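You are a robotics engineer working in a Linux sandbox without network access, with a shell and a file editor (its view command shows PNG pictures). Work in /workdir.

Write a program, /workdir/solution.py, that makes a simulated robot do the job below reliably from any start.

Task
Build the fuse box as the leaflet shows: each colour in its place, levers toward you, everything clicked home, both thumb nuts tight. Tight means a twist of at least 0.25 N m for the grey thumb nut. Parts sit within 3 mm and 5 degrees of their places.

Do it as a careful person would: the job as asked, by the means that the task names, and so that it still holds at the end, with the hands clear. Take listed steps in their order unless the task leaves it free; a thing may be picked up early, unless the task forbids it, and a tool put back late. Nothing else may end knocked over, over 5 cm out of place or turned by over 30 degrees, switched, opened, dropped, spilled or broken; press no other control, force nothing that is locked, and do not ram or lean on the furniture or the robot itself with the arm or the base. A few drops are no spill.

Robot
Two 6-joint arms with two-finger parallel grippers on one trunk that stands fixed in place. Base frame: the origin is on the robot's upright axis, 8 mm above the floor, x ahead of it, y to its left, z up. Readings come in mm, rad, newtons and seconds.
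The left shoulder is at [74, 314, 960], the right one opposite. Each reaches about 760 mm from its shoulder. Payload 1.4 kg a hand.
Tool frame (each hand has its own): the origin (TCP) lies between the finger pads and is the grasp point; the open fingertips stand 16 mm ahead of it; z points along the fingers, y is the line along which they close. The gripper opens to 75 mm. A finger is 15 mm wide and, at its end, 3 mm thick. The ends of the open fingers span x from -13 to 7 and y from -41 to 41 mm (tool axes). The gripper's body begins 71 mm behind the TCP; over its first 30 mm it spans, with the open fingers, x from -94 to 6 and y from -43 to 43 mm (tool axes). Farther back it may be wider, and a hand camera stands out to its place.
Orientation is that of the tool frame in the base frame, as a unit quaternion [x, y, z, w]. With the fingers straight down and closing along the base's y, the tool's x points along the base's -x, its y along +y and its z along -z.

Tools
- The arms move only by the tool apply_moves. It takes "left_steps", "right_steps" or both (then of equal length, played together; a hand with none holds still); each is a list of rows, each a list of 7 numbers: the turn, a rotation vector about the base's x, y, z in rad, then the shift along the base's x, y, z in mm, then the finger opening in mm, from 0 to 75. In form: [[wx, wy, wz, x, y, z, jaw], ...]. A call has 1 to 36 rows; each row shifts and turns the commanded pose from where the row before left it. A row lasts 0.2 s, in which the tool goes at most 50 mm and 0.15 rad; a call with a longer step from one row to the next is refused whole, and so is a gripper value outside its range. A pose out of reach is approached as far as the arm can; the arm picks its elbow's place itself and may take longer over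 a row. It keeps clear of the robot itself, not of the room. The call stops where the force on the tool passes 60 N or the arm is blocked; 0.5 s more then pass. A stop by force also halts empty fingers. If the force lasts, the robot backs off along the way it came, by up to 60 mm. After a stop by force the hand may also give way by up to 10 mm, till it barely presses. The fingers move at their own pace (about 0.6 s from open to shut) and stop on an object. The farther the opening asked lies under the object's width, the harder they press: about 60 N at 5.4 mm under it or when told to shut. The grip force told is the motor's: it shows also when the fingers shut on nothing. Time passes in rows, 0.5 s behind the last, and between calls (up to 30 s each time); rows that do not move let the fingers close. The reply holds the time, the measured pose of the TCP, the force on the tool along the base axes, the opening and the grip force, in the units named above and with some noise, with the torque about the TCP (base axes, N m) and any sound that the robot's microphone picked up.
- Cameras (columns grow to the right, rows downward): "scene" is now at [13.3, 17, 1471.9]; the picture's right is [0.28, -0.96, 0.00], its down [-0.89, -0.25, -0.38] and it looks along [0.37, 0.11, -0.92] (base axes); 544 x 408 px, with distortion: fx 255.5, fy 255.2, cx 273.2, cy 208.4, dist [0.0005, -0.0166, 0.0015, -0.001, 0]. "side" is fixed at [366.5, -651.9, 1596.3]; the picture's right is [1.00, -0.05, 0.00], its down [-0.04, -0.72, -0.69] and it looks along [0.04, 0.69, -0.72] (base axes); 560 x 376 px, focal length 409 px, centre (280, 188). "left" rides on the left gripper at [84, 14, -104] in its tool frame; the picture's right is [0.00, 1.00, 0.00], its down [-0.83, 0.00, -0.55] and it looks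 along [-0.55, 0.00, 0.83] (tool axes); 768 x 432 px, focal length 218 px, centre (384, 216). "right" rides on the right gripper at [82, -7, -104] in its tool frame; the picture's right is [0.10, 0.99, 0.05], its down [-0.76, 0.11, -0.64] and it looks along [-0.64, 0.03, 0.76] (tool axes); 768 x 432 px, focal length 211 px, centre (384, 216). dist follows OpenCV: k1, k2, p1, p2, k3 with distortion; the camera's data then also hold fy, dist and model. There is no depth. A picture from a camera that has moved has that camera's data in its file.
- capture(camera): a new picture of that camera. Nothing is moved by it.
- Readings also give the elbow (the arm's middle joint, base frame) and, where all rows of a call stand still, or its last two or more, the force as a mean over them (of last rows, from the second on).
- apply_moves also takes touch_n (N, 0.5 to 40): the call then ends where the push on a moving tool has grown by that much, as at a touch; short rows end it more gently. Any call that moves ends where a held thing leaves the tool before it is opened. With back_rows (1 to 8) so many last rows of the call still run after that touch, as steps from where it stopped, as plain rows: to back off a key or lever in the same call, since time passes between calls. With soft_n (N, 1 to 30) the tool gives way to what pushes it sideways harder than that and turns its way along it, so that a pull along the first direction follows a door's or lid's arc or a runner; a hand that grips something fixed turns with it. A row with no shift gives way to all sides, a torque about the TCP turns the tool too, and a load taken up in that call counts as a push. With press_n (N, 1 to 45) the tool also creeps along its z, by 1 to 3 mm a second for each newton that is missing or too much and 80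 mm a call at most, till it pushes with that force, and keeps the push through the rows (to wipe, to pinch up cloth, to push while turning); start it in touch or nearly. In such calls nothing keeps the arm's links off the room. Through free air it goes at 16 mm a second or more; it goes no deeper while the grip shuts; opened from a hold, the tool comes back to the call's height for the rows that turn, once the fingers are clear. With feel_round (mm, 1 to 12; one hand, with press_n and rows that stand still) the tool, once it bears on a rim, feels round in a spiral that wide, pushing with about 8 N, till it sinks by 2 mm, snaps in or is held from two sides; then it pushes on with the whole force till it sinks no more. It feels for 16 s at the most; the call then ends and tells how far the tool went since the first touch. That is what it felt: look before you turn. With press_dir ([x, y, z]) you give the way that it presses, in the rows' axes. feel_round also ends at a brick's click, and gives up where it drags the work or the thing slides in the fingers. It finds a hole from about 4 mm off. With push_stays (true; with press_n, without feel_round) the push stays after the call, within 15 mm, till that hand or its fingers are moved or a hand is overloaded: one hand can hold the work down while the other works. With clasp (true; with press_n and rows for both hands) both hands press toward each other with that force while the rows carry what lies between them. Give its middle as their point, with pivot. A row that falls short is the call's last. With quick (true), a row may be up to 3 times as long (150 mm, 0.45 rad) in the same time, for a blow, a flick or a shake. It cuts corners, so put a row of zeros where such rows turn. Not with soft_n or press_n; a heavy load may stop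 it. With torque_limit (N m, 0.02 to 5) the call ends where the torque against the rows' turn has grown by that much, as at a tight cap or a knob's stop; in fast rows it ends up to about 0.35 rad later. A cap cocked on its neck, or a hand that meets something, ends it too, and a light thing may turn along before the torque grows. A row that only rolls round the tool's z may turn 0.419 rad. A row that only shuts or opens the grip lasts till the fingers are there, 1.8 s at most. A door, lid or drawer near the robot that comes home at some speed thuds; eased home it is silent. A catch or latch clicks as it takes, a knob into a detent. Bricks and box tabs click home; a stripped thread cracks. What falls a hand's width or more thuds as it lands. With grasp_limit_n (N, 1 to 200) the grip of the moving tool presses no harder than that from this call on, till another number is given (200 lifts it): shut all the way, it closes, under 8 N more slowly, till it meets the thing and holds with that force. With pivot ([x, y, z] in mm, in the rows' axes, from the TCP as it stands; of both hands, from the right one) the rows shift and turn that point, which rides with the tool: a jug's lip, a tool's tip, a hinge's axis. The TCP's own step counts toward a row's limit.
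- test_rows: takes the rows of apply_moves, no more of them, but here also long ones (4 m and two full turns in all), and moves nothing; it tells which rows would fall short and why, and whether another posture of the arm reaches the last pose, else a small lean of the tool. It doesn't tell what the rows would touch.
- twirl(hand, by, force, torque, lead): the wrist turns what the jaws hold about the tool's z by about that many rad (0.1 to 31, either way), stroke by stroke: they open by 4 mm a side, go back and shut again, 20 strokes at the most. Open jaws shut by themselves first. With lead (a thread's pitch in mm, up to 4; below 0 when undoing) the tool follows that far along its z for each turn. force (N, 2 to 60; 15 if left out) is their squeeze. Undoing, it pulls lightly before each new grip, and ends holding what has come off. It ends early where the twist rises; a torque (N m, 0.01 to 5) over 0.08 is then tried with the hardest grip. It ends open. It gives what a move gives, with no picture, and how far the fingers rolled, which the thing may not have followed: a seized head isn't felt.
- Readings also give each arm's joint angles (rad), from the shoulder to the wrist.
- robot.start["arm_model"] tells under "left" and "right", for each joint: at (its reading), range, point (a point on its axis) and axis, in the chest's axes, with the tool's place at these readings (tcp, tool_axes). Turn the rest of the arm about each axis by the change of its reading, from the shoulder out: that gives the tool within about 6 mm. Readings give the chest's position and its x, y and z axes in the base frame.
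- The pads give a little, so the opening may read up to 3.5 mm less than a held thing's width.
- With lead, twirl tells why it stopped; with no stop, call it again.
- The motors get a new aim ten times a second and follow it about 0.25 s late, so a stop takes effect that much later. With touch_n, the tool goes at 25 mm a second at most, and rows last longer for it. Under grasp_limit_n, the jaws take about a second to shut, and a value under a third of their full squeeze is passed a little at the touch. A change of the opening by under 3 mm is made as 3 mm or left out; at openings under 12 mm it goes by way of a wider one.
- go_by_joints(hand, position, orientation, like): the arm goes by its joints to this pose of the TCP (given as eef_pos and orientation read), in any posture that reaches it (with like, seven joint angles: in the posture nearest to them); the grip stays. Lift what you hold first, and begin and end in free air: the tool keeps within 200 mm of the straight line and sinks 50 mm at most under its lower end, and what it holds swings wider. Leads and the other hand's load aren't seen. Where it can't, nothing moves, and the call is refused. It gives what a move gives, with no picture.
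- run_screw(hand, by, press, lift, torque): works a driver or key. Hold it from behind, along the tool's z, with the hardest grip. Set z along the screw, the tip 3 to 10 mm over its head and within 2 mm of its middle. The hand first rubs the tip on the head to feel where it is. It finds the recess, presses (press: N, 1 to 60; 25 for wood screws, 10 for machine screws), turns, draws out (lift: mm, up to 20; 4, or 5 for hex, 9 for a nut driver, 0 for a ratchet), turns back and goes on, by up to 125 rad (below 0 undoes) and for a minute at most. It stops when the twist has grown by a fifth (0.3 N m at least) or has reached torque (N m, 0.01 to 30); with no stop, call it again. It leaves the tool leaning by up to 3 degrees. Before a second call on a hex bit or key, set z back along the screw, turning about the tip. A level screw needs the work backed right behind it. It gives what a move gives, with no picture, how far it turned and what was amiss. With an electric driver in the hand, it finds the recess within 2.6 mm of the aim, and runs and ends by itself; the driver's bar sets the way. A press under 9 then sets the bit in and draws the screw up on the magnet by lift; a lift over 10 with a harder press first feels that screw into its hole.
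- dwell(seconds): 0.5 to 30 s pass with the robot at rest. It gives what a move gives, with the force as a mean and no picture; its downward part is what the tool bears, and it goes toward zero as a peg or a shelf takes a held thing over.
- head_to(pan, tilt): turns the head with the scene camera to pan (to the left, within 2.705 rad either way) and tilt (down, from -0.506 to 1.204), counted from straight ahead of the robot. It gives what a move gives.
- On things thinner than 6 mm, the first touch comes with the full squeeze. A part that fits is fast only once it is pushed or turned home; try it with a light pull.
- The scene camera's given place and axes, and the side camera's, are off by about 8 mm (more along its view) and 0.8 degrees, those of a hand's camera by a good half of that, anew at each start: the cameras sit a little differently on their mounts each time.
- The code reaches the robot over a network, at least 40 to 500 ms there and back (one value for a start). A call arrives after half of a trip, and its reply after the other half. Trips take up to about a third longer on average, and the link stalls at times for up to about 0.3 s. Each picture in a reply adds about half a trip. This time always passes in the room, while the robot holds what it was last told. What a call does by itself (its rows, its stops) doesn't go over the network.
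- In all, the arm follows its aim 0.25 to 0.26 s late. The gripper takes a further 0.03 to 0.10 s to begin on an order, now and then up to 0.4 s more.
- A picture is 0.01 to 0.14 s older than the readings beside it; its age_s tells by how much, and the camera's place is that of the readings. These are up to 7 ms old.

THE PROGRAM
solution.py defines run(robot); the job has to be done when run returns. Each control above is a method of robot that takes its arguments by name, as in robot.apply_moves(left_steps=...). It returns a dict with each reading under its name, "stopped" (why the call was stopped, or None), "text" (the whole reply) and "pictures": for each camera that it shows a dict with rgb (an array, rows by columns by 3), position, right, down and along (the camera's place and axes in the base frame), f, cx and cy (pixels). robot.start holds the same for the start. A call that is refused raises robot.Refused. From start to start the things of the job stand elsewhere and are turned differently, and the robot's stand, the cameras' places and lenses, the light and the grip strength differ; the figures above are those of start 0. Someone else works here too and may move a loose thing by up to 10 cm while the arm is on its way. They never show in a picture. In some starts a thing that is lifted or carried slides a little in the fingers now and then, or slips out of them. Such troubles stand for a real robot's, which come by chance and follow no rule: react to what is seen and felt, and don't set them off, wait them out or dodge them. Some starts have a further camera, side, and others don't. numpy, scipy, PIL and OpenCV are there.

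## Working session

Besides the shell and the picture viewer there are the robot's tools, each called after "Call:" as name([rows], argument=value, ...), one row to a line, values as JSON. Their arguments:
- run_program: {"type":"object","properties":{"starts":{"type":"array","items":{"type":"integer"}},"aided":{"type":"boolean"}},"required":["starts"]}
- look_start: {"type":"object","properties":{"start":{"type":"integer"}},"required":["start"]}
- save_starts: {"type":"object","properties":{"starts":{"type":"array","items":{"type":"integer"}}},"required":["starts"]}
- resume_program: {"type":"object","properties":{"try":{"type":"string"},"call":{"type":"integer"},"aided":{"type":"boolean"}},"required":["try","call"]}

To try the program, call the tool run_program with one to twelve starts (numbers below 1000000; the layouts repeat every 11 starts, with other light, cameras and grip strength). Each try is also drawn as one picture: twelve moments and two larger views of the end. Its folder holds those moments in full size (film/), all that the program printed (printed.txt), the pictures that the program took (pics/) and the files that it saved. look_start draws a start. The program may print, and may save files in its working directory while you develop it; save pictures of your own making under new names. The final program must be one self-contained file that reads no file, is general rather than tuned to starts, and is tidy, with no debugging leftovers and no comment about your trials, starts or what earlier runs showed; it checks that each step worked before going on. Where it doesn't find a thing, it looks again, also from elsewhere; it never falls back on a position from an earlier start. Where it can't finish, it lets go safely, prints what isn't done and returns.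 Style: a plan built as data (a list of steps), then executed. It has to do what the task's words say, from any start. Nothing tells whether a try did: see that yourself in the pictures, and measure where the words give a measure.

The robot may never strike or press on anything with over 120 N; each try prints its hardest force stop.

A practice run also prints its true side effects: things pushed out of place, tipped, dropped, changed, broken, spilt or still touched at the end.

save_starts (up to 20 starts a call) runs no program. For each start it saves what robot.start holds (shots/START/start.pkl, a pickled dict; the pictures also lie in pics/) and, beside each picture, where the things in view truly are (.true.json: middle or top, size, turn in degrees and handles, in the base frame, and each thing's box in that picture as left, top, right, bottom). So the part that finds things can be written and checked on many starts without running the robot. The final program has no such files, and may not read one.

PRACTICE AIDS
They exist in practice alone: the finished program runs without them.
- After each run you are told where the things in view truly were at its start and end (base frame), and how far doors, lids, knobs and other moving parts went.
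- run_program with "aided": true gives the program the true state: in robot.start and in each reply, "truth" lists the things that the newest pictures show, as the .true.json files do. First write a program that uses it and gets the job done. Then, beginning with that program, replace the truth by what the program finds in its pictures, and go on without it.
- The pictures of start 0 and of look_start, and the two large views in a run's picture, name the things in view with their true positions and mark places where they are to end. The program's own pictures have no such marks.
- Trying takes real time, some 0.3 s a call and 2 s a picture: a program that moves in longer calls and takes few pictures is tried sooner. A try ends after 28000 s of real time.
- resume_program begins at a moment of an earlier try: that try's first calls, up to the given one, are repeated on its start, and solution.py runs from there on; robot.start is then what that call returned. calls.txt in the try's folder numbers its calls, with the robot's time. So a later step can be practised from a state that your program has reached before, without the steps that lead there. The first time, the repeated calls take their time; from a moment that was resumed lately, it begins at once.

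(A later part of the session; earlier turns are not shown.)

```bash
cd /workdir && cat src/f_find.py && grep -n "def grommet_model" -A14 src/c_models.py
```

```text
# --------------------------------------------------------------------------------------------
# Finding things by their colours
# --------------------------------------------------------------------------------------------

BINS = (24, 56, 56)     # brightness and two hues
GROUND = ('wood', 'table', 'mat')


def colour_codes(rgb):
    light, *hues = np.moveaxis(np.log(rgb + 25) @ HUE_AXES, -1, 0)
    stretch = 27 / np.sqrt(np.hypot(*hues) + 0.12)
    places = [(light - 5.8) * 6] + [hue * stretch + 28 for hue in hues]
    return np.ravel_multi_index([place.astype(np.int32) for place in places], BINS, mode='clip')


def detail(rgb):
    tones = np.log(rgb + 25) @ HUE_AXES
    return cv2.GaussianBlur(tones, (0, 0), 0.8) - cv2.GaussianBlur(tones, (0, 0), 2.5)


def colour_odds(name, rgb):
    """Log odds of each colour code for a paint on faces that look sideways, and on faces that look up."""
    chance, tables, ground = np.random.default_rng(0), [], name in GROUND
    doubt, shadow = (0.1, 0.65) if ground else (0.25, 0.3)
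    for level, wander, bounce, gloss in ((0.56, 0.33, 0.085 if name == 'white' else 0.14, 0.02), (1, 0.17, 0.02, 0.08)):
        a, b, c, d, e = chance.normal(size=(5, 20000, 1))
        colour = np.mean(rgb) + (rgb - np.mean(rgb)) * np.exp(doubt * a)
        colour += chance.normal(size=colour.shape) * 0.2 * doubt * np.ptp(rgb)
        warmth = (bounce * abs(c) + 0.02 * np.roll(c, 1) - 0.01) * [0.8, 0, -1]
        colour *= level * np.exp(wander * b - shadow * np.maximum(e - 0.3, 0) + warmth)
        colour += (230 - colour) * gloss * np.maximum(d, 0) ** 2 * (not ground)
        if name == 'fir':       # it shows in thin lines only, which blend with what is around
            colour += (colour[:, 1:2] * [1.25, 1, 0.45] - colour) * np.clip(0.15 + 0.25 * np.roll(d, 2), 0, 0.6)
            colour *= np.exp(0.3 * d) * 0.8 / np.sqrt(level)
            colour += (PAINTS['wood'] - colour) * np.clip(0.2 * np.roll(d, 1), 0, 0.4)
        codes = colour_codes(np.clip(colour + chance.normal(size=colour.shape) * 2, 0, 255))
        density = gaussian_filter(np.bincount(codes, minlength=np.prod(BINS)).reshape(BINS).astype(float), 0.7)
        tables.append(np.log(60 * density / density.max() + 1).ravel())
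    if name == 'slate':     # it mirrors what is over it, which may be a dark hand
        tables[1] = np.maximum(tables[1], tables[0] - 0.5)
    return np.array(tables, np.float32)


@cache
def palette_odds(palette):
    return np.array([colour_odds(name, rgb) for name, rgb in zip(PAINTS, palette)])


def learn_colours(views, items):
    """From known items: gains that make a camera's white white, and the paints as it then shows them."""
    seen = {name: [] for name in ('white',) + GROUND}
    for view in views:
        drawing = Drawing(view, items + view.own, fine=1)
        paint = (drawing.paint * (drawing.rise > 0.9))[drawing.face]
        for name, found in seen.items():
            found.append(view.rgb[cv2.erode((paint == PAINT[name]).astype(np.uint8), np.ones((3, 3))) > 0][::7])
    palette = np.array(list(PAINTS.values()), np.float32)
    white = np.vstack(seen.pop('white'))
    cast = np.median(unit(white[white.max(1) <= max(250, np.percentile(white.max(1), 10))]), axis=0)
    gain = palette[PAINT['white']] / cast / np.percentile(np.linalg.norm(white, axis=1), 60)
    for name, found in seen.items():
        found = np.vstack(found) * gain
        hues = (np.log(found + 25) @ HUE_AXES)[:, 1:]
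        commonest = np.median(hues, axis=0)
        for _ in range(6):
            near = np.linalg.norm(hues - commonest, axis=1)
            near = near <= np.percentile(near, 35)
            commonest = hues[near].mean(0)
        palette[PAINT[name]] = np.percentile(found[near], 60, axis=0)
    return gain.astype(np.float32), palette


class Search:
    """Looks in several views for what the known items leave unexplained."""

    def __init__(self, views, world, without=()):
        self.views, self.world, self.chance = views, world, world.chance
        self.level = world.board.pose[2, 3]
        self.codes = [colour_codes(view.rgb).astype(np.int32) for view in views]
        self.odds = [palette_odds(tuple(map(tuple, view.palette))) for view in views]
        self.explain(world.items(without))

    def ground(self, points):
        return self.world.ground(points)

    def explain(self, items):
        self.items, self.known, self.nearness = items, [], []
        for view, code, odds in zip(self.views, self.codes, self.odds):
            drawing = Drawing(view, items + view.own, fine=1)
            paint = drawing.paint[drawing.face]
            known = odds[paint, (drawing.rise > 0.7).astype(int)[drawing.face], code]
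            known = np.where(paint > 0, known, odds[1:].max((0, 1))[code] - 0.5)
            self.known.append(np.maximum(known, 0.7))
            self.nearness.append(drawing.nearness)

    def score(self, shape, poses, count=240):
        """From -1 to 1: how much better the pictures are explained with the shape at each pose."""
        points, normals, paints = (a[:count] for a in shape.dots)
        points, normals = np.c_[points, np.ones(len(points))].T.astype(np.float32), normals.T.astype(np.float32)
        looks = (2 * paints + (poses[:, 2, :3] @ normals > 0.7)) * np.prod(BINS)
        total, weight = np.outer([-0.03, 0.1], np.full(len(poses), len(paints)))
        for view, code, odds, known, nearness in zip(self.views, self.codes, self.odds, self.known, self.nearness):
            M = (inv(view.pose) @ poses)[:, :3].astype(np.float32)
            middle = view.pixels(M[:, :, 3])
            some = np.flatnonzero((M[:, 2, 3] > 40) & (abs(middle - view.centre) < view.size * 0.6).all(1))
            local, facing = M[some] @ points, M[some, :, :3] @ normals
            near = 1 / np.maximum(local[:, 2], 10)
            u, v = ((local[:, k] * near * view.f + view.centre[k]).astype(np.int32) for k in (0, 1))
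            inside = (u >= 0) & (u < view.size[0]) & (v >= 0) & (v < view.size[1])
            at = (v * view.size[0] + u) * inside
            share = np.maximum(-(local * facing).sum(1), 0) / (local ** 2).sum(1) * view.f
            share *= inside & (nearness.take(at) * (local[:, 2] - 6) < 1)
            gain = np.clip((odds.take(looks[some] + code.take(at)) - known.take(at)) / 2.5, -1, 1)
            total[some] += (share * gain).sum(1)
            weight[some] += share.sum(1)
        return total / weight

    def agreement(self, shape, poses):
        """How well the pictures agree with drawings of the shape at poses in one spot: by colours, and by fine detail."""
        (gains, areas, products, powers), power = np.zeros((4, len(poses))), 0
        for view, code, odds, known in zip(self.views, self.codes, self.odds, self.known):
            if not view.shows(apply(poses[0], shape.middle)):
                continue
            (u0, v0), (u1, v1) = window = view.window([(shape, T) for T in poses], 4)
            drawings = [Drawing(view, [(shape, T)] + self.items + view.own, window) for T in poses]
            region = cv2.dilate(np.uint8([drawing.mask(0) for drawing in drawings]).max(0), np.ones((5, 5))) > 0
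            seen, code, known = detail(view.rgb[v0:v1, u0:u1])[region], code[v0:v1, u0:u1], known[v0:v1, u0:u1]
            power += np.vdot(seen, seen)
            for k, drawing in enumerate(drawings):
                face, drawn = drawing.face[::2, ::2], detail(drawing.rgb)[region]
                gain = odds[drawing.paint[face], (drawing.rise > 0.7).astype(int)[face], code] - known
                gain = np.where(np.isin(drawing.paint[face], FICKLE), np.maximum(2.5 - known, 0), gain)[drawing.mask(0)]
                gains[k] += np.clip(gain / 2.5, -1, 1).sum()
                areas[k] += len(gain)
                products[k] += np.vdot(drawn, seen)
                powers[k] += np.vdot(drawn, drawn)
        return 1.4 * gains / (areas.max() + 20) + products / np.sqrt(powers * power + 1e-6)

    def in_the_open(self, shape, poses):
        centres = poses[:, :3] @ [*shape.middle, 1]
        return np.all([(abs(apply(inv(T), centres + up * UP) - other.middle) > other.high - other.middle - 2).any(1)
                       for other, T in self.items if other.radius < 200 for up in (0, 20)], axis=0)

    def merit(self, shape, rests, poses, count=240):
        """The score, less something for poses that lean, float or sink."""
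        corners = poses[:, :3, :3] @ shape.corners[::3].T + poses[:, :3, 3:]
        level = self.ground(corners.transpose(0, 2, 1).reshape(-1, 3))[0].reshape(corners[:, 2].shape)
        height = (corners[:, 2] - level).min(1)
        lean = 1 - (poses[:, 2, :3] @ np.array(rests)[:, 2, :3].T).max(1)
        return self.score(shape, poses, count) - np.minimum(5 * lean, 0.1) - np.minimum((height - 1) ** 2 / 250, 0.6)

    def guesses(self, shape, rests, paint, count):
        """Resting poses that put a point of this paint on an unexplained pixel of its colour."""
        poses = [np.zeros((0, 4, 4))]
        points, normals, paints = shape.dots
        pairs = np.argwhere((np.array(rests)[:, 2, :3] @ normals.T > (0.5 if paint == 'white' else -0.5)) & (paints == PAINT[paint]))
        for view, code, odds, known in zip(self.views, self.codes, self.odds, self.known):
            own = odds[PAINT[paint], 1] if paint == 'white' else odds[PAINT[paint]].max(0)
            likely = (own > odds[1:].max((0, 1)) - 2)[code] & (own[code] > known + 1.5)
            pixels = np.argwhere(likely)[:, ::-1] + 0.5
            spots = view.on_level(pixels, self.level + 20)
            pixels = pixels[self.ground(spots)[1] & (np.linalg.norm(spots - view.pose[:3, 3], axis=1) < 900)]
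            if len(pixels) < 3 or not len(pairs):
                continue
            n = min(count // len(self.views), 50 * len(pixels))
            pixels = pixels[self.chance.integers(len(pixels), size=n)]
            rest, point = pairs[self.chance.integers(len(pairs), size=n)].T
            T = np.array(rests)[rest]
            T[:, :3, :3] = Rotation.from_rotvec(self.chance.uniform(0, 2 * np.pi, (n, 1)) * UP).as_matrix() @ T[:, :3, :3]
            arm = np.einsum('nij,nj->ni', T[:, :3, :3], points[point])
            rise = arm[:, 2:] - (T[:, 2, :3] @ shape.corners.T).min(1, keepdims=True)
            level = self.ground(view.on_level(pixels, self.level + rise))[0]
            T[:, :3, 3] = view.on_level(pixels, level[:, None] + rise) - arm
            poses.append(T[self.ground(T[:, :3, 3])[1]])
        return np.concatenate(poses)

    def improve(self, shape, rests, T):
        """Climbs from a pose to the best one nearby."""
        middle = shift(shape.middle)
        for size in (1.0, 0.8, 0.6, 0.45, 0.3, 0.2):
            steps = self.chance.normal(size=(160, 6)) * self.freedom(shape) * size
            steps[0] = 0
            poses = np.tile(T @ middle, (len(steps), 1, 1))
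            poses[:, :3, :3] = Rotation.from_rotvec(steps[:, 3:]).as_matrix() @ poses[:, :3, :3]
            poses[:, :3, 3] += steps[:, :3]
            best = np.argsort(-self.merit(shape, rests, poses @ inv(middle), 140))[:5]
            T = nudge(T @ middle, steps[best].mean(0)) @ inv(middle)
        return T

    @staticmethod
    def freedom(shape):
        """How far a roughly known pose may be off."""
        return np.r_[5, 5, 2, np.array([2, 2, 7]) / max(shape.radius, 20)]

    def settle(self, shape, T, reaches=(5, 3, 2)):
        """Fits a pose to the edges in the nearest views.  Gives it with the share of edges that were found."""
        centre = apply(T, shape.middle)
        views = sorted((v for v in self.views if v.shows(centre)), key=lambda v: np.linalg.norm(v.pose[:3, 3] - centre))
        for reach in reaches:
            sets = [Edges(Drawing(view, [(shape, T)] + self.items + view.own, view.window([(shape, T)], 8)), 0, reach)
                    for view in views[:7]]
            A = screws(inv(T) @ shift(centre)) * self.freedom(shape) * max(0.7, reach / 6)
            x, _, support = adjust([[edges for edges in sets if len(edges.points)]], [T], np.zeros(6), A @ A.T)
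            T = T @ twist(x)
        return T, support[0]

    def best(self, shape, rests, poses, count=8):
        """The best pose near any of these, with its merit by colours and by edges."""
        poses = poses[self.in_the_open(shape, poses)]
        for dots, kept in ((16, 5000), (60, 500), (240, 500)):
            poses = poses[np.argsort(-self.score(shape, poses, dots))[:kept]]
        found, tried = [], np.zeros(len(poses))
        while len(poses) and len(found) < 2 * count:
            found.append(self.improve(shape, rests, poses[0]))
            away = np.linalg.norm((poses - poses[0])[:, :3] @ [*shape.middle, 1], axis=1)
            alike = (poses[:, :3, :3] * poses[0, :3, :3]).sum((1, 2)) > 2.5
            tried += away < 50
            keep = ((away > 0.4 * shape.radius) | ~alike) & (tried < 5 + count * (away.max() < 50))
            poses, tried = poses[keep], tried[keep]
        found = np.reshape(found, (-1, 4, 4))
        scores = self.merit(shape, rests, found) - 2 * ~self.in_the_open(shape, found)
        best = [self.settle(shape, found[i]) for i in np.argsort(-scores)[:count] if scores[i] > -0.05]
        best = [(self.merit(shape, rests, T[None])[0] + 2 * support, T) for T, support in best
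                if support > 0.1 and self.in_the_open(shape, T[None])[0]]
        return max(best, key=lambda pair: pair[0], default=(0, None))

    def find(self, part, rests, paints, enough):
        """Where a part lies, if it is in sight.  Where it seems to be, all ways of lying are tried."""
        shape = part.shape
        merit, T = self.best(shape, rests, np.concatenate([self.guesses(shape, rests, paint, 30000) for paint in paints]))
        if 0.2 < merit < 1:
            x, y, _ = centre = apply(T, shape.middle)
            poses = np.array([turn('z', a) @ rest @ shift(-shape.middle) for rest in rests for a in range(0, 360, 5)])
            poses[:, 2, 3] += self.ground(centre)[0] - (poses[:, 2, :3] @ shape.corners.T + poses[:, 2, 3:]).min(1)
            poses = np.concatenate([shift(x + a, y + b, 0) @ poses for a in range(-8, 9, 4) for b in range(-8, 9, 4)])
            merit, T = max((merit, T), self.best(shape, rests, poses), key=lambda pair: pair[0])
        return T if merit > enough else None

    def rivals(self, part):
        """The poses that look like a part's own, and for each how much better it agrees with the pictures."""
        shape, kind, T = part.shape, KINDS[part.kind], part.pose
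        poses = np.array([T] + [T @ A for A in kind.look_alikes])
        floor = self.world.ground(apply(T, shape.corners))[0].min()

        def heights():
            return (poses[:, 2, :3] @ shape.corners.T).min(1) + poses[:, 2, 3] - floor

        if isinstance(part.parent, Hand):
            misfits = [abs(np.ptp(apply(inv(part.parent.pose) @ U, shape.corners)[:, 1]) - part.parent.width) for U in poses]
            possible = np.array(misfits) < misfits[0] + 1.5
        else:
            ups = np.array([(rest @ twin)[2, :3] for rest in kind.rests for twin in kind.twins])
            possible = np.r_[True, (poses[1:, 2, :3] @ ups.T).max(1) > 0.8]
            sight = min((view.pose[:3, 3] - part.centre for view in self.views), key=np.linalg.norm)
            poses[:, :3, 3] += np.outer(heights().clip(0, max(heights()[0], 0)) - heights(), sight / sight[2])
        worth = np.full(len(poses), -np.inf)
        for k in np.flatnonzero(possible):
            poses[k], worth[k] = self.settle(shape, poses[k])
        worth[possible] += self.agreement(shape, poses[possible])
        worth -= np.minimum(heights() + 1, 0) ** 2 / 100
        return poses[1:], np.maximum(worth[1:] - worth[0], -1)

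    def out_of_step(self, part):
        """A better pose for a part, if the features that repeat along it have been matched one place off."""
        if period := KINDS[part.kind].period:
            poses, worth = zip(*(self.settle(part.shape, part.pose @ shift(k * period, 0, 0)) for k in (0, -1, 1)))
            best = np.argmax(self.agreement(part.shape, np.array(poses)) + worth + [0.1, 0, 0])
            return poses[best] if best else None

    def swung(self, part, pads):
        """The best pose for a part that may have swung round between the pads, and the share of its edges found."""
        slides = np.array([shift(x, 0, z) for x in range(-15, 16, 5) for z in range(-15, 16, 5)])
        poses = np.vstack([pads @ turn('y', angle) @ slides @ inv(pads) @ part.pose for angle in range(-120, 121, 4)])
        poses = poses[np.argsort(-self.score(part.shape, poses))[:24:3]]
        return max((self.settle(part.shape, T, (10, 6, 3, 2)) for T in poses), key=lambda pair: pair[1])

    def has_moved(self, part):
        """Whether a part is plainly seen near by, but not where it was taken to be."""
        shape, kind = part.shape, KINDS[part.kind]
        T, support = self.settle(shape, part.pose)
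        T = self.find(part, kind.rests, kind.paints, max(self.score(shape, T[None])[0] + 2 * support + 0.3, 0.6))
        return T is not None and 10 < cdist(apply(T, shape.corners), apply(part.pose, shape.corners)).min(1).max() < 150


class Rummage(Search):
    """A search for parts that have fallen into the box or onto other things, where they may lie at a slant."""

    @cached_property
    def relief(self):
        return self.world.relief()

    def ground(self, points):
        heights = self.relief.over(np.eye(4)[None], points.reshape(-1, 3), BARE).reshape(points.shape[:-1])
        level, in_bounds = self.world.ground(points)
        return np.maximum(points[..., 2] - heights, level), in_bounds

    def in_the_open(self, shape, poses):
        centres = poses[:, :3] @ [*shape.middle, 1]
        return centres[:, 2] > self.ground(centres)[0]

    @staticmethod
    def freedom(shape):
        return np.r_[5, 5, 4, np.full(3, 7 / max(shape.radius, 20))]

    def find(self, part, rests, paints, enough):
        slants = [turn(axis, angle) for axis in 'xy' for angle in (-36, -18, 0, 18, 36)]
        return super().find(part, [slant @ rest for rest in KINDS[part.kind].rests for slant in slants], paints, enough + 0.1)


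def from_above(view, image, z, x, y):
    """The image laid onto the level z, in steps of 3 mm."""
    X, Y = np.meshgrid(np.arange(*x, 3.0), np.arange(*y, 3.0), indexing='ij')
    return np.log(sample(image, view.project(np.dstack([X, Y, np.full(X.shape, z)]))) + 25)


def find_base(view, shapes, guess, distance, turns):
    """The base's rough pose near a guess, by comparing top views.  Gives the likeness and the pose."""
    x, y, z = guess[:3, 3].round() + 8 * UP
    seen = from_above(view, view.rgb, z, (x - 120 - distance, x + 120 + distance),
                      (y - 150 - distance, y + 150 + distance))
    found = []
    for angle in turns:
        T = guess @ turn('z', angle)
        drawn = Drawing(view, [(shape, T) for shape in shapes], fine=1).rgb
        model = from_above(view, drawn, z, (x - 120, x + 120), (y - 150, y + 150))
        _, likeness, _, (j, i) = cv2.minMaxLoc(cv2.matchTemplate(seen, model, cv2.TM_CCOEFF_NORMED))
        found.append((likeness, shift(3 * i - distance, 3 * j - distance, 0) @ T))
    return max(found, key=lambda pair: pair[0])
93:def grommet_model():
94-    flanges = [block(17.1, (k * 2.6, k * 5.6), (0, 16.2), 'black') for k in (-1, 1)]
95-    return [block(13.6, 2.6, (0, 16.1), 'black')] + flanges
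96-
97-
98-def strip_model():
99-    fields = [(-5.5, -3.5, 'ink')] + [(i - 3.5, i - 2.5, colour) for i, colour in enumerate(ROW)]
100-    return [block(95.7, 7.7, (0, 9.8), 'white')] + [
101-        decal((a * PITCH + 1.1, b * PITCH - 1.1), (0.9, 6.5), 9.8, colour) for a, b, colour in fields]
102-
103-
104-def nut_model():
105-    return [drum(0, 0, 13, (5.9, 17), 'slate'), drum(0, 0, 8.1, (0, 5.9), 'slate', 12),
106-            drum(0, 0, 2.75, (-0.06, 17.06), 'hole', 8)]
107-
```

```bash
cd /workdir && ./q "
L=loadlog(29,74); L3=loadlog(29,73); L9=loadlog(29,69)
at(L,None,r=45,size=200,cols=6,model=True,items=[(L,43,[409,-84,762]),(L,45,[382,-140,759]),(L,57,[409,-84,762]),(L,59,[382,-140,759]),(L,71,[409,-84,762]),(L,73,[382,-140,759]),(L3,43,[393,-257,753]),(L3,59,[393,-257,753]),(L3,71,[393,-257,753])])
for LL in (L,L3,L9):
  for e in LL:
    if e['name']=='capture' and e['n']<42:
      tt=[t for t in e['r'].get('truth',[]) if 'grom' in t['name']]
      if len(tt)==2: print(e['n'],tt); break
"; head -12 runs/029_start69/trace.txt
```

```text
3 [{'name': 'cable grommet', 'centre': [409.0, -84.0, 762.0], 'size': [35.0, 12.0, 17.0], 'yaw': -88.0, 'tilt': 0, 'foot_top_z': [753.0, 770.0]}, {'name': 'cable grommet', 'centre': [382.0, -140.0, 759.0], 'size': [35.0, 12.0, 17.0], 'yaw': 175.0, 'tilt': 21, 'foot_top_z': [744.0, 773.0]}]
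3 [{'name': 'cable grommet', 'centre': [393.0, -257.0, 753.0], 'size': [33.0, 11.0, 16.0], 'yaw': -164.0, 'tilt': 0, 'foot_top_z': [745.0, 761.0]}, {'name': 'cable grommet', 'centre': [483.0, -413.0, 745.0], 'size': [33.0, 11.0, 16.0], 'yaw': 161.0, 'tilt': 0, 'foot_top_z': [736.0, 753.0]}]
3 [{'name': 'cable grommet', 'centre': [361.0, -408.0, 751.0], 'size': [34.0, 11.0, 16.0], 'yaw': -108.0, 'tilt': 0, 'foot_top_z': [743.0, 759.0]}, {'name': 'cable grommet', 'centre': [482.0, -541.0, 743.0], 'size': [34.0, 11.0, 16.0], 'yaw': 160.0, 'tilt': 0, 'foot_top_z': [735.0, 751.0]}]
missing ['red', 'green', 'orange', 'blue busbar', 'earth bar', 'grommet', 'nut', 'nut'] scale 0.981
[42] grommet drag c25.3 r from[132.0,22.0,7.0] by[-0.0,-60.0,0.0] at[-3.0,10.0,7.0] lean33
[45] !! grommet: the grommet is not where it was
[53] grommet pick c4.3 r at[2,0,17] yy z[-0.5,0.0,-0.9] sk0 lean29
[64] grommet fit c0.0
   off [0.2,-1.0,1.8] [-0.6,-0.2,-0.5] sup 0.24 base [0.4,0.5,0.2] [-0.1,0.0,0.1]
[87] !! grommet: no way to bring it is found
[95] grommet drag c28.9 r from[129.0,64.0,3.0] by[-0.0,-100.0,0.0] at[-1.0,8.0,10.0] lean20
[107] grommet pick c21.1 r at[0,7,12] yx z[0.0,-0.7,-0.7] sk0 lean45
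[118] !! grommet: the fingers shut to 0.0 mm, not 33.8 mm
[126] grommet drag c29.0 r from[128.0,54.0,0.0] by[-0.0,-100.0,0.0] at[1.0,7.0,6.0] lean16
[136] grommet pick c21.0 r at[0,-7,12] yx z[0.0,0.7,-0.7] sk0 lean45
```

View /workdir/v/a.png

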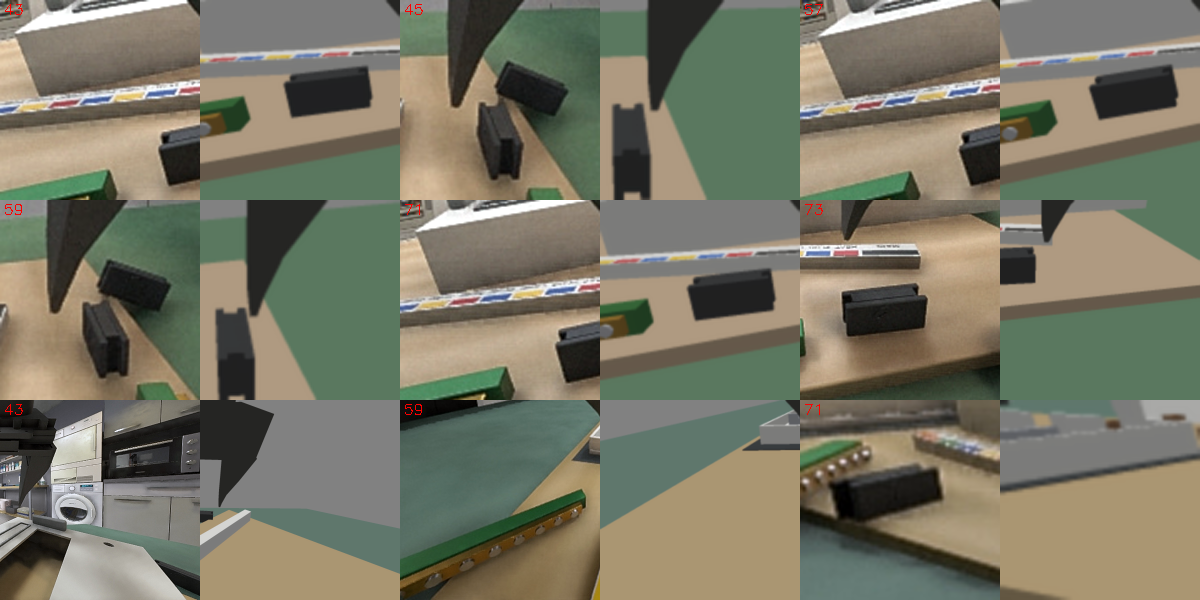

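```bash
cd /workdir && cat src/g_world.py
```

```text
# --------------------------------------------------------------------------------------------
# What is where: one Kalman filter over the arms' errors and the poses of all things
# --------------------------------------------------------------------------------------------

STATES = 1 + 2 * 13 + 6 * 27        # the kit's scale, the arms' errors, and the frames' poses


def spread(mm, degrees, level=1.0):
    """Six standard deviations.  A small `level` is for a thing that stays flat on what bears it."""
    return np.array([mm, mm, mm * level, degrees * DEG * level, degrees * DEG * level, degrees * DEG])


class Frame:
    """An uncertain pose, kept relative to whatever carries it."""

    def __init__(self, slot, parent=None, rel=None):
        self.slot, self.parent, self.rel = slot, parent, rel

    @property
    def pose(self):
        return self.parent.pose @ self.rel if self.parent else self.rel

    def motion(self):
        """How each state moves this frame."""
        J = self.parent.motion() if self.parent else np.zeros((6, STATES))
        J[:, self.slot] += screws(self.pose)
        return J

    def correct(self, change):
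        if self.rel is not None:
            self.rel = self.rel @ twist(change[self.slot])


class Thing(Frame):
    """A frame with a shape.  `shown` edge points were looked for last, and the share `support` found."""

    def __init__(self, slot, kind, shape):
        super().__init__(slot)
        self.kind, self.shape, self.shown, self.support = kind, shape, 0, 0.0
        self.last_place = self.grasp = self.hold = self.grip_width = None
        self.doubts = np.zeros(1)       # the log odds of each look-alike of its pose

    @property
    def centre(self):
        return apply(self.pose, self.shape.middle)

    @property
    def seen(self):
        return self.shown >= 12 and self.support >= 0.16


class Arm:
    """An arm whose joints truly stand off their readings, by an offset and by sagging.  Stretched out, it may fall short."""

    def __init__(self, slot, side):
        self.slot, self.side = slot, side
        self.errors = np.r_[np.zeros(6), 0, 0.08, 0, 0.32, 0.15, 0, 0] * DEG
        self.q = self.pose = self.screws = None

    def bends(self, q):
        return self.errors[:6] + self.errors[6:12] * torques(self.side, q)

    @staticmethod
    def stretch(q):
        return np.exp(-(2 * max(q[2], 0.5) - 1) ** 2)

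    def shortfall(self, stretch):
        return shift(-self.errors[12] * stretch, 0, 0)

    def place(self, q):
        return self.shortfall(self.stretch(q)) @ linkage(self.side, q + self.bends(q))[0]

    def read(self, q):
        self.q, self.pose = q, self.place(q)
        _, points, axes = linkage(self.side, q + self.bends(q))
        self.screws = np.c_[np.cross(points, axes), axes].T

    def motion(self):
        J = np.zeros((6, STATES))
        J[:, self.slot] = np.c_[self.screws, self.screws * torques(self.side, self.q), -self.stretch(self.q) * np.eye(6)[0]]
        return J

    def correct(self, change):
        self.errors = self.errors + change[self.slot]
        self.read(self.q)


class Hand(Frame):
    """The true tool frame of an arm, with its camera and its fingers."""

    def __init__(self, world, side, start):
        super().__init__(world.claim(), Arm(world.claim(13), side), np.eye(4))
        self.side, self.arm, self.width = side, self.parent, None
        self.mount = inv(reading_pose(start, side)) @ View(start['pictures'][side]).told
        self.camera = Frame(world.claim(), self, self.mount)
        self.fingers = Thing(world.claim(), 'fingers', None)
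        self.fingers.parent, self.fingers.rel = self, np.eye(4)
        self.gain, self.palette = np.ones(3, np.float32), np.array(list(PAINTS.values()), np.float32)
        self.read(start)
        self.looked_from, self.aim, self.jaw = self.arm.q, self.reached, 75.0

    def read(self, reading):
        self.reached = reading_pose(reading, self.side)
        self.arm.read(joints(self.side, self.reached)[0])
        self.open_to(reading[self.side + '_gripper_width'])
        self.force = np.array(reading.get(self.side + '_mean force', reading[self.side + '_wrist_force']))
        self.torque = np.array(reading[self.side + '_ft_torque'])

    def open_to(self, width):
        if self.width is None or abs(width - self.width) > 0.05:
            self.width = width
            self.fingers.shape, self.palm = Shape(fingers_model(width, range(3))), Shape(palm_model(width))

    def reach(self, T):
        """The joint readings that put the tool truly at these poses, and the margin of reach."""
        arm, q = self.arm, self.arm.q
        if T.ndim > 2:
            return joints(self.side, arm.shortfall(-1) @ T, arm.bends(STRETCHED))
        for _ in range(4):
            q, margin = joints(self.side, arm.shortfall(-arm.stretch(q)) @ T @ inv(self.rel), arm.bends(q))
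        return q, margin

    def items(self):
        return [(self.fingers.shape, self.pose), (self.palm, self.pose)]


def reading_pose(reading, side):
    return pose(Rotation.from_quat(reading[side + '_orientation']).as_matrix(), reading[side + '_eef_pos'])


class World:
    def __init__(self, start):
        self.scale, self.cov, self.claimed = 1.0, np.zeros((STATES, STATES)), 1
        self.hands = {side: Hand(self, side, start) for side in SIDES}
        self.chance = np.random.default_rng(0)
        self.table, self.trunk = Shape(table_model()), Shape(trunk_model())
        self.leaflet, self.leaflet_rel = Shape(leaflet_model(230, 'unknown')), shift(-45, 238, TABLE_Z)
        self.things = [Thing(self.claim(), name, Shape(kind.solids))
                       for name, kind in KINDS.items() for _ in range(kind.count)]
        self.board, self.base, *self.parts = self.things

    def claim(self, count=6):
        self.claimed += count
        return slice(self.claimed - count, self.claimed)

    def doubt(self):
        """Keeps the estimates of the arms, the board and the base, but trusts them no more than at first."""
        deviations = np.zeros(STATES)
        deviations[0] = 0.03
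        for hand in self.hands.values():
            deviations[hand.arm.slot] = *np.radians([2, 1, 1, 2.5, 2, 2.5, 0, 0.04, 0.08, 0.1, 0.3, 0]), 5
            deviations[hand.camera.slot] = spread(3.5, 0.5)
        deviations[self.board.slot] = spread(20, 3) * [1, 1, 0.6, 0, 0, 1]
        deviations[self.base.slot] = spread(1.5, 1, 0.05)
        self.cov = np.diag(deviations ** 2)

    def known(self):
        return [thing for thing in self.things if thing.rel is not None]

    def kit_shapes(self):
        return [self.base.shape, self.board.shape, self.table]

    def scenery(self):
        return [(self.trunk, np.eye(4)), (self.table, self.board.pose), (self.leaflet, self.board.pose @ self.leaflet_rel)]

    def held_by(self, hand):
        return next((part for part in self.known() if part.parent is hand), None)

    def items(self, without=()):
        """What stands and lies about, as shapes with poses."""
        resting = [thing for thing in self.known() if thing not in without and not isinstance(thing.parent, Hand)]
        return [(thing.shape, thing.pose) for thing in resting] + self.scenery()

    def moving_items(self):
        held = [part for part in self.known() if isinstance(part.parent, Hand)]
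        return [(part.shape, part.pose) for part in held] + [item for hand in self.hands.values() for item in hand.items()]

    def relief(self, without=(), extra=()):
        return Relief([*self.items(without), *extra], self.board.pose @ turn('z', rotvec(self.base.rel)[2] / DEG))

    def ground(self, points):
        """The height of the board or table under points, and whether they are over the open table."""
        x, y, _ = apply(inv(self.board.pose), points).T / self.scale
        on_board = (abs(x) < BOARD_X) & (y > BOARD_Y[0]) & (y < BOARD_Y[1])
        level = self.board.pose[2, 3] + np.where(on_board, BOARD_Z * self.scale, TABLE_Z)
        return level, (x > -620) & (x < 560) & (points[..., 0] > 200) & (y < np.where(abs(x + 45) < 245, 255, 330))

    def put(self, thing, T, parent, deviations, about=None):
        """Gives a thing a new pose and carrier."""
        thing.parent, thing.rel = parent, inv(parent.pose) @ T if parent else T
        self.cov[thing.slot] = self.cov[:, thing.slot] = 0
        self.loosen(thing, deviations, about)

    def lose(self, thing):
        thing.last_place = thing.centre
        thing.parent = thing.rel = None
        self.cov[thing.slot] = self.cov[:, thing.slot] = 0

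    def loosen(self, frame, deviations, about=None):
        """Allows for a motion along and about the axes of `about` (by default upright, at its centre)."""
        A = screws(inv(frame.pose) @ (shift(frame.centre) if about is None else about)) * deviations
        self.cov[frame.slot, frame.slot] += A @ A.T

    def fade(self, frame, usual, keep, play, about=None):
        """Keeps only a share of what is known of how a frame stands off its usual pose, within its play."""
        frame.rel = nudge(usual, keep * gap(usual, frame.rel))
        self.cov[frame.slot] *= keep
        self.cov[:, frame.slot] *= keep
        self.loosen(frame, play * np.sqrt(1 - keep ** 2), about)

    def relative_motion(self, frame, other):
        return screws(inv(frame.pose)) @ (frame.motion() - other.motion())

    def correct(self, change):
        for hand in self.hands.values():
            for frame in (hand.arm, hand, hand.camera):
                frame.correct(change)
        for thing in self.things:
            thing.correct(change)
        if change[0]:
            self.scale *= 1 + change[0]
            for thing in self.things:
                thing.shape = Shape(KINDS[thing.kind].solids, self.scale)

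    def fix_scale(self):
        self.cov -= np.outer(self.cov[0], self.cov[0]) / self.cov[0, 0]
        self.cov[0] = self.cov[:, 0] = 0

    def enter(self, hand, view):
        """Puts the hand where it took the view.  What is unexplained of its pose fades as it moves."""
        hand.arm.read(joints(hand.side, view.told @ inv(hand.mount))[0])
        for each in self.hands.values():
            keep = 0.95 * np.exp(-np.linalg.norm(each.arm.q - each.looked_from) / 0.6)
            self.fade(each, np.eye(4), keep, spread(0.6, 0.2), each.pose @ shift(WRIST))
            each.looked_from = each.arm.q
        view.pose = hand.camera.pose

    def assume(self, hand, thing, T):
        """Shifts the estimates so that the hand's camera has the thing about where T appears now."""
        J = self.relative_motion(thing, hand.camera)
        S = J @ self.cov @ J.T + np.diag(spread(3, 3, 5) ** 2)
        self.correct(self.cov @ J.T @ np.linalg.solve(S, gap(np.eye(4), inv(thing.pose) @ T)))

    def take_bearings(self, hand, view):
        """Corrects a hand by the board alone, if it is much farther off than was to be expected."""
        edges = Edges(Drawing(view, self.items() + self.moving_items()), 0, 3)
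        if len(edges.points) > 100 and edges.trust.max(1).mean() < 0.2:
            self.loosen(hand, spread(3, 0.6), hand.pose @ shift(WRIST))
            self.observe(hand, view, self.things[1:])

    def catch_up(self, view, thing):
        """Follows a thing that has slid with all that it carries, on what bears it or between the fingers."""
        group = [each for each in self.known() if thing in (each, each.parent)]
        others = [item for item in self.items(group) + self.moving_items() if item[0] is not thing.shape]
        shape = Shape([(*apply(inv(thing.pose) @ each.pose, np.array(rings)), paint)
                       for each in group for *rings, paint in each.shape.solids])
        if isinstance(thing.parent, Hand):
            slide = min(10, 0.25 * thing.shape.radius)
            about, steps = thing.parent.pose @ shift(PAD_MIDDLE), np.array([slide, 0, slide, 0, 25 * DEG, 0])
        else:
            about, steps = shift(thing.centre), np.array([16, 16, 0, 0, 0, 14 / thing.shape.radius])

        def edges(T, reach):
            item = shape, T
            return Edges(Drawing(view, [item] + others, view.window([item], 8)), 0, reach)

        def fitted(T, rounds):
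            for size, reach in rounds:
                found = edges(T, reach)
                if len(found.points) < 20:
                    return T, 0.0, 0
                T = T @ twist(found.likeliest(T, (screws(inv(T) @ about) * steps * size)[:, steps > 0]))
            A, found = screws(inv(T) @ about) * spread(1.2, 1.2), edges(T, 3)
            return T, adjust([[found]], [T], np.zeros(6), A @ A.T)[2][0], len(found.points)

        near, stayed, before = fitted(thing.pose, [(0.12, 4)])
        far, slid, after = fitted(thing.pose, [(1, 28), (0.3, 10)])
        better = slid > max(1.15 * stayed + 0.02, 0.22) and slid * after > 1.1 * stayed * before + (shape.radius / 25) ** 2
        if better and max(apart(near, far)) > 1.5:
            thing.rel = inv(thing.parent.pose) @ far
            self.loosen(thing, steps * 0.15, about)

    def observe(self, hand, view, ignored=()):
        """Fits everything that the view shows to its edges, and corrects the estimates by that."""
        moved, things = np.zeros(STATES), [hand.fingers] + self.known()
        others = [(hand.palm, hand.pose)] + self.scenery()
        others += [item for other in self.hands.values() if other is not hand for item in other.items()]
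        for limit in (12, 10, 8, 6, 4, 3):
            view.pose, others[0] = hand.camera.pose, (hand.palm, hand.pose)
            drawing = Drawing(view, [(thing.shape, thing.pose) for thing in things] + others)
            sights = {thing: self._sight(hand, thing, drawing, i, limit) for i, thing in enumerate(things)}
            used = [thing for thing in things if thing.shown >= 12 and thing not in ignored]
            while used:
                J = np.vstack([sights[thing][0] for thing in used])
                S = J @ self.cov @ J.T + np.diag(np.tile(spread(0.2, 0.15) ** 2, len(used)))
                x, information, support = adjust([[sights[t][1]] for t in used], [t.pose for t in used], -J @ moved, S)
                for thing, share in zip(used, support):
                    thing.support = share
                if all(thing.seen for thing in used) or abs(x).max() > 8:
                    break
                used = [thing for thing in used if thing.seen]
            if not used:
                self.correct(-moved)
                break
            change = self.cov @ J.T @ np.linalg.solve(S, x + J @ moved) - moved
            self.correct(change)
            moved += change
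            if abs(x.reshape(-1, 6) * [1, 1, 1, 50, 50, 50]).max() < 1.2:
                break
        if used:
            gain = J.T @ information @ np.linalg.solve(np.eye(len(S)) + S @ information, J)
            self.cov -= self.cov @ (gain + gain.T) / 2 @ self.cov
        view.pose, view.own = hand.camera.pose, self.moving_items()

    def _sight(self, hand, thing, drawing, index, limit):
        """How the states move a thing in the picture, and its edges, sought as far off as it may be."""
        J = self.relative_motion(thing, hand.camera)
        eye = apply(inv(thing.pose), drawing.view.pose[:3, 3])
        if thing is not hand.fingers:
            J[:3, 0] = eye
        variance = np.diag(J @ self.cov @ J.T)
        doubt = np.sqrt(variance[:3].max() + variance[3:].max() * min(thing.shape.radius, 150) ** 2)
        edges = Edges(drawing, index, int(np.clip(2 + 2.5 * doubt * drawing.view.f / np.linalg.norm(eye), 3, limit)))
        thing.shown, thing.support = len(edges.points), 0.0
        return J, edges
```

```bash
cd /workdir && grep -h missing runs/02[5-9]_start*/trace.txt | cut -c1-150 | paste - <(ls -d runs/02[5-9]_start*/trace.txt | while read f; do grep -q missing $f && echo $f; done) | awk '{print}' | sed 's/runs\///; s/.trace.txt//' | tail -40; ./q "
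for st in (69,73,74,71):
  L=loadlog(29,st)
  print(st,' '.join('%d%s:%.2f/%.2f'%(e['n'],e['kw']['camera'][0],e['things'][0][3],e['things'][1][3]) for e in L if 'things' in e and e['n']<46))
"
```

```text
missing [] scale 1.001	025_start33
missing [] scale 0.983	025_start37
missing [] scale 1.016	025_start41
missing [] scale 1.023	025_start43
missing [] scale 1.023	026_start34
missing [] scale 1.023	026_start35
missing [] scale 0.972	026_start36
missing [] scale 0.957	026_start38
missing [] scale 1.029	026_start39
missing ['blue busbar'] scale 0.968	026_start42
missing [] scale 1.020	026_start52
missing [] scale 1.001	028_start55
missing [] scale 1.027	028_start56
missing [] scale 0.971	028_start58
missing [] scale 0.981	028_start59
missing [] scale 0.959	028_start60
missing [] scale 0.959	028_start62
missing [] scale 1.024	028_start65
missing [] scale 1.022	029_start68
missing ['red', 'green', 'orange', 'blue busbar', 'earth bar', 'grommet', 'nut', 'nut'] scale 0.981	029_start69
missing ['blue busbar'] scale 0.956	029_start71
missing [] scale 1.031	029_start72
missing ['cover', 'red', 'yellow', 'blue busbar', 'brown busbar', 'earth bar', 'switch'] scale 0.962	029_start73
missing ['blue', 'blue', 'yellow', 'green', 'nut', 'nut'] scale 1.014	029_start74
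missing [] scale 0.970	029_start75
69 44r:0.20/0.37
73 43r:0.10/0.00
74 43l:0.09/0.07 45l:0.23/0.00
71 43r:0.47/0.47 45r:0.43/0.35
```

```bash
cd /workdir && cat dev/rec.py | head -60; ls dev; ls runs/029_start74 | head; cat src/e_arm.py
```

```text
import pickle, time
class Rec:
    """dev only: records calls and replies in small files"""
    def __init__(s, robot):
        s._r = robot; s.start = robot.start; s.Refused = robot.Refused; s.log = []; s.n = 0; s.part = 0; s.size = 0; s.tag = ''
        s._add('start', {}, robot.start)
    def _add(s, name, kw, r):
        d = {k: v for k, v in r.items() if k != 'pictures'}; d['pictures'] = {}
        for c, p in (r.get('pictures') or {}).items():
            q = dict(p); q['rgb'] = cv2.imencode('.jpg', np.asarray(p['rgb'])[:, :, ::-1], [cv2.IMWRITE_JPEG_QUALITY, 96, cv2.IMWRITE_JPEG_SAMPLING_FACTOR, cv2.IMWRITE_JPEG_SAMPLING_FACTOR_444])[1]
            d['pictures'][c] = q; s.size += q['rgb'].size
        s.log.append(dict(n=s.n, name=name, kw=kw, r=d, tag=s.tag)); s.n += 1; s.size += 3000
    def note(s, **kw):
        s.log[-1].update(kw)
    def flush(s):
        pickle.dump(s.log, open(f'log{s.part:02d}.pkl', 'wb')); s.part += 1; s.log = []; s.size = 0
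    def __getattr__(s, name):
        def call(**kw):
            if s.size > 12e6: s.flush()
            r = getattr(s._r, name)(**kw); s._add(name, kw, r); return r
        return call
ba.py
base.py
build.py
bundle.py
c9_0.pkl
c9_1.pkl
c9_10.pkl
c9_2.pkl
c9_3.pkl
c9_4.pkl
c9_5.pkl
c9_6.pkl
c9_7.pkl
c9_8.pkl
c9_9.pkl
cache9.py
cal.pkl
cal2.pkl
cal9.py
ckpt.py
col1.pkl
col10.pkl
col3.pkl
col4.pkl
col6.pkl
col7.pkl
col9.py
comp.py
comp2.py
data8.py
det.py
det8.py
det9.py
ed.py
f9_0.pkl
f9_1.pkl
f9_10.pkl
f9_2.pkl
f9_3.pkl
f9_4.pkl
f9_5.pkl
f9_6.pkl
f9_7.pkl
f9_8.pkl
f9_9.pkl
far.py
find0.py
fit.py
fit8.py
found1.pkl
found10.pkl
found3.pkl
found4.pkl
found6.pkl
found7.pkl
gauge.py
init8.py
jumps.py
kin.py
lib.py
lib_old.py
mk.sh
mock.py
models0.py
ms.sh
nuts.py
params.pkl
plan_map.py
presses.py
q.py
rec.py
refit.py
rf11_4.pkl
rf11_9.pkl
rf12_4.pkl
rf12_7.pkl
riv.py
riv2.py
riv3.py
runmock.py
simple.py
simple2.py
st1.pkl
st10.pkl
st3.pkl
st4.pkl
st6.pkl
st7.pkl
st_33.pkl
st_34.pkl
st_35.pkl
st_36.pkl
st_37.pkl
st_38.pkl
st_39.pkl
st_41.pkl
st_42.pkl
st_43.pkl
st_52.pkl
stray.py
stray2.py
stray3.py
sv
sv.py
tail.py
tr.sh
trace.py
tune.py
calls.txt
ck0041_pick.bin
ck0041_survey.bin
ck0043_pick.bin
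ck0054_pick.bin
ck0057_pick.bin
ck0068_pick.bin
ck0071_pick.bin
ck0082_pick.bin
ck0085_pick.bin

# --------------------------------------------------------------------------------------------
# The arms' geometry
# --------------------------------------------------------------------------------------------

SIDES = ('left', 'right')
ROOT = {'left': np.array([60, 300, 959.9]), 'right': np.array([60, -300, 959.9])}
UPPER, FORE, BEND, LINK = 264.0, np.hypot(60, 245), np.arctan2(60, 245), 74.0
WRIST = np.array([-44.0, 0.0, -166.3])      # the wrist's centre in the tool frame
LOWEST = np.array([-2.58, -1.535, 0.035, -1.535, 0.035, -2.059])
HIGHEST = np.array([2.58, 2.059, 3.054, 1.535, 3.106, 2.059])
GIVE = np.array([0.17, 0.16, 0.15, 2.5, 4.5, 4.5]) * DEG      # how far each motor yields to 1 N m
FLEX = np.array([0, 0.03, 0.08, 0.07, 0.43, 0]) * DEG         # and each joint beyond what the motor reads
RESERVE = 10.0      # of the reach is used only in need, because a straight arm strays from its readings
STRETCHED = np.array([0, 1.0, 1.2, 0.6, 1.57, 0])     # a usual posture at work


def dot(a, b):
    return (a * b).sum(-1)


def joints(side, T, bends=0):
    """The joint angles for tool poses, and how far (about mm) these lie within the arm's reach."""
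    x, z = T[..., :3, 0], T[..., :3, 2]
    wrist = T[..., :3, 3] + T[..., :3, :3] @ WRIST - ROOT[side]
    out = unit(wrist * [1, 1, 0])
    lean = np.arctan2(dot(z, out), z[..., 2]) % (2 * np.pi)
    r, h = dot(wrist, out) - 20 - LINK * np.sin(lean), wrist[..., 2] - LINK * np.cos(lean)
    elbow = np.arccos(np.clip((r * r + h * h - UPPER ** 2 - FORE ** 2) / (2 * UPPER * FORE), -1, 1))
    shoulder = np.arctan2(r, h) - np.arctan2(FORE * np.sin(elbow), UPPER + FORE * np.cos(elbow))
    hinge = np.cos(lean)[..., None] * out - np.sin(lean)[..., None] * UP
    q = np.stack([np.arctan2(out[..., 1], out[..., 0]), shoulder, elbow + BEND, lean - shoulder - elbow - BEND,
                  np.arccos(np.clip(dot(z, np.cross(UP, out)), -1, 1)),
                  np.arctan2(dot(np.cross(hinge, x), z), dot(hinge, x))], -1) - bends
    slack = UPPER + FORE - np.hypot(r, h)
    return q, np.minimum(np.maximum(slack - RESERVE, slack / 4), 150 * np.minimum(q - LOWEST, HIGHEST - q).min(-1))


def linkage(side, q):
    """For joint angles: the tool's pose, and a point on each joint's axis and that axis."""
    q = np.moveaxis(np.asarray(q, float), -1, 0)[..., None]
    out = np.concatenate([np.cos(q[0]), np.sin(q[0]), 0 * q[0]], -1)
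    across = np.cross(UP, out)

    def toward(angle):
        return np.sin(angle) * out + np.cos(angle) * UP

    lean = q[1] + q[2] + q[3]
    shoulder = ROOT[side] + 20 * out
    elbow = shoulder + UPPER * toward(q[1])
    fore = elbow + FORE * toward(q[1] + q[2] - BEND)
    wrist = fore + LINK * toward(lean)
    hinge = toward(lean + np.pi / 2)
    z = np.sin(q[4]) * toward(lean) + np.cos(q[4]) * across
    x = np.cos(q[5]) * hinge + np.sin(q[5]) * np.cross(z, hinge)
    T = np.zeros(out.shape[:-1] + (4, 4))
    T[..., :3, :3], T[..., 3, 3] = np.stack([x, np.cross(z, x), z], -1), 1
    T[..., :3, 3] = wrist - T[..., :3, :3] @ WRIST
    points = np.stack([ROOT[side] + 0 * out, shoulder, elbow, fore, wrist, wrist], -2)
    return T, points, np.stack([UP + 0 * out, across, across, across, hinge, z], -2)


def torques(side, q):
    """About the torque of the arm's own weight on each joint, in N m."""
    T, points, axes = linkage(side, q)
    masses = [(1.2, 1, points[1:3].mean(0)), (0.9, 2, points[2:4].mean(0)), (0.5, 3, points[3:5].mean(0)),
              (0.75, 5, apply(T, [-40, 0, -105]))]
    return sum(dot(axes, np.cross(centre - points, -UP)) * kg * 0.00981 * (np.arange(6) <= last)
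               for kg, last, centre in masses)


def leverage(side, q, point):
    """The torque on each joint (N m) for 1 N along each axis, at a point of the tool."""
    T, points, axes = linkage(side, q)
    return np.cross(axes, apply(T, point) - points) / 1000


def flexed(side, q, force, point):
    """Where a point of the tool is when a force acts on it."""
    return apply(linkage(side, q + FLEX * (leverage(side, q, point) @ force))[0], point)


def braced(side, aim, force, point):
    """The aim with which the arm stays where it is under a force at a point of the tool."""
    q = joints(side, shift(-0.3 * force * UP) @ aim)[0]
    return linkage(side, np.clip(q - GIVE * (leverage(side, q, point) @ force), LOWEST + 0.01, HIGHEST - 0.01))[0]
```

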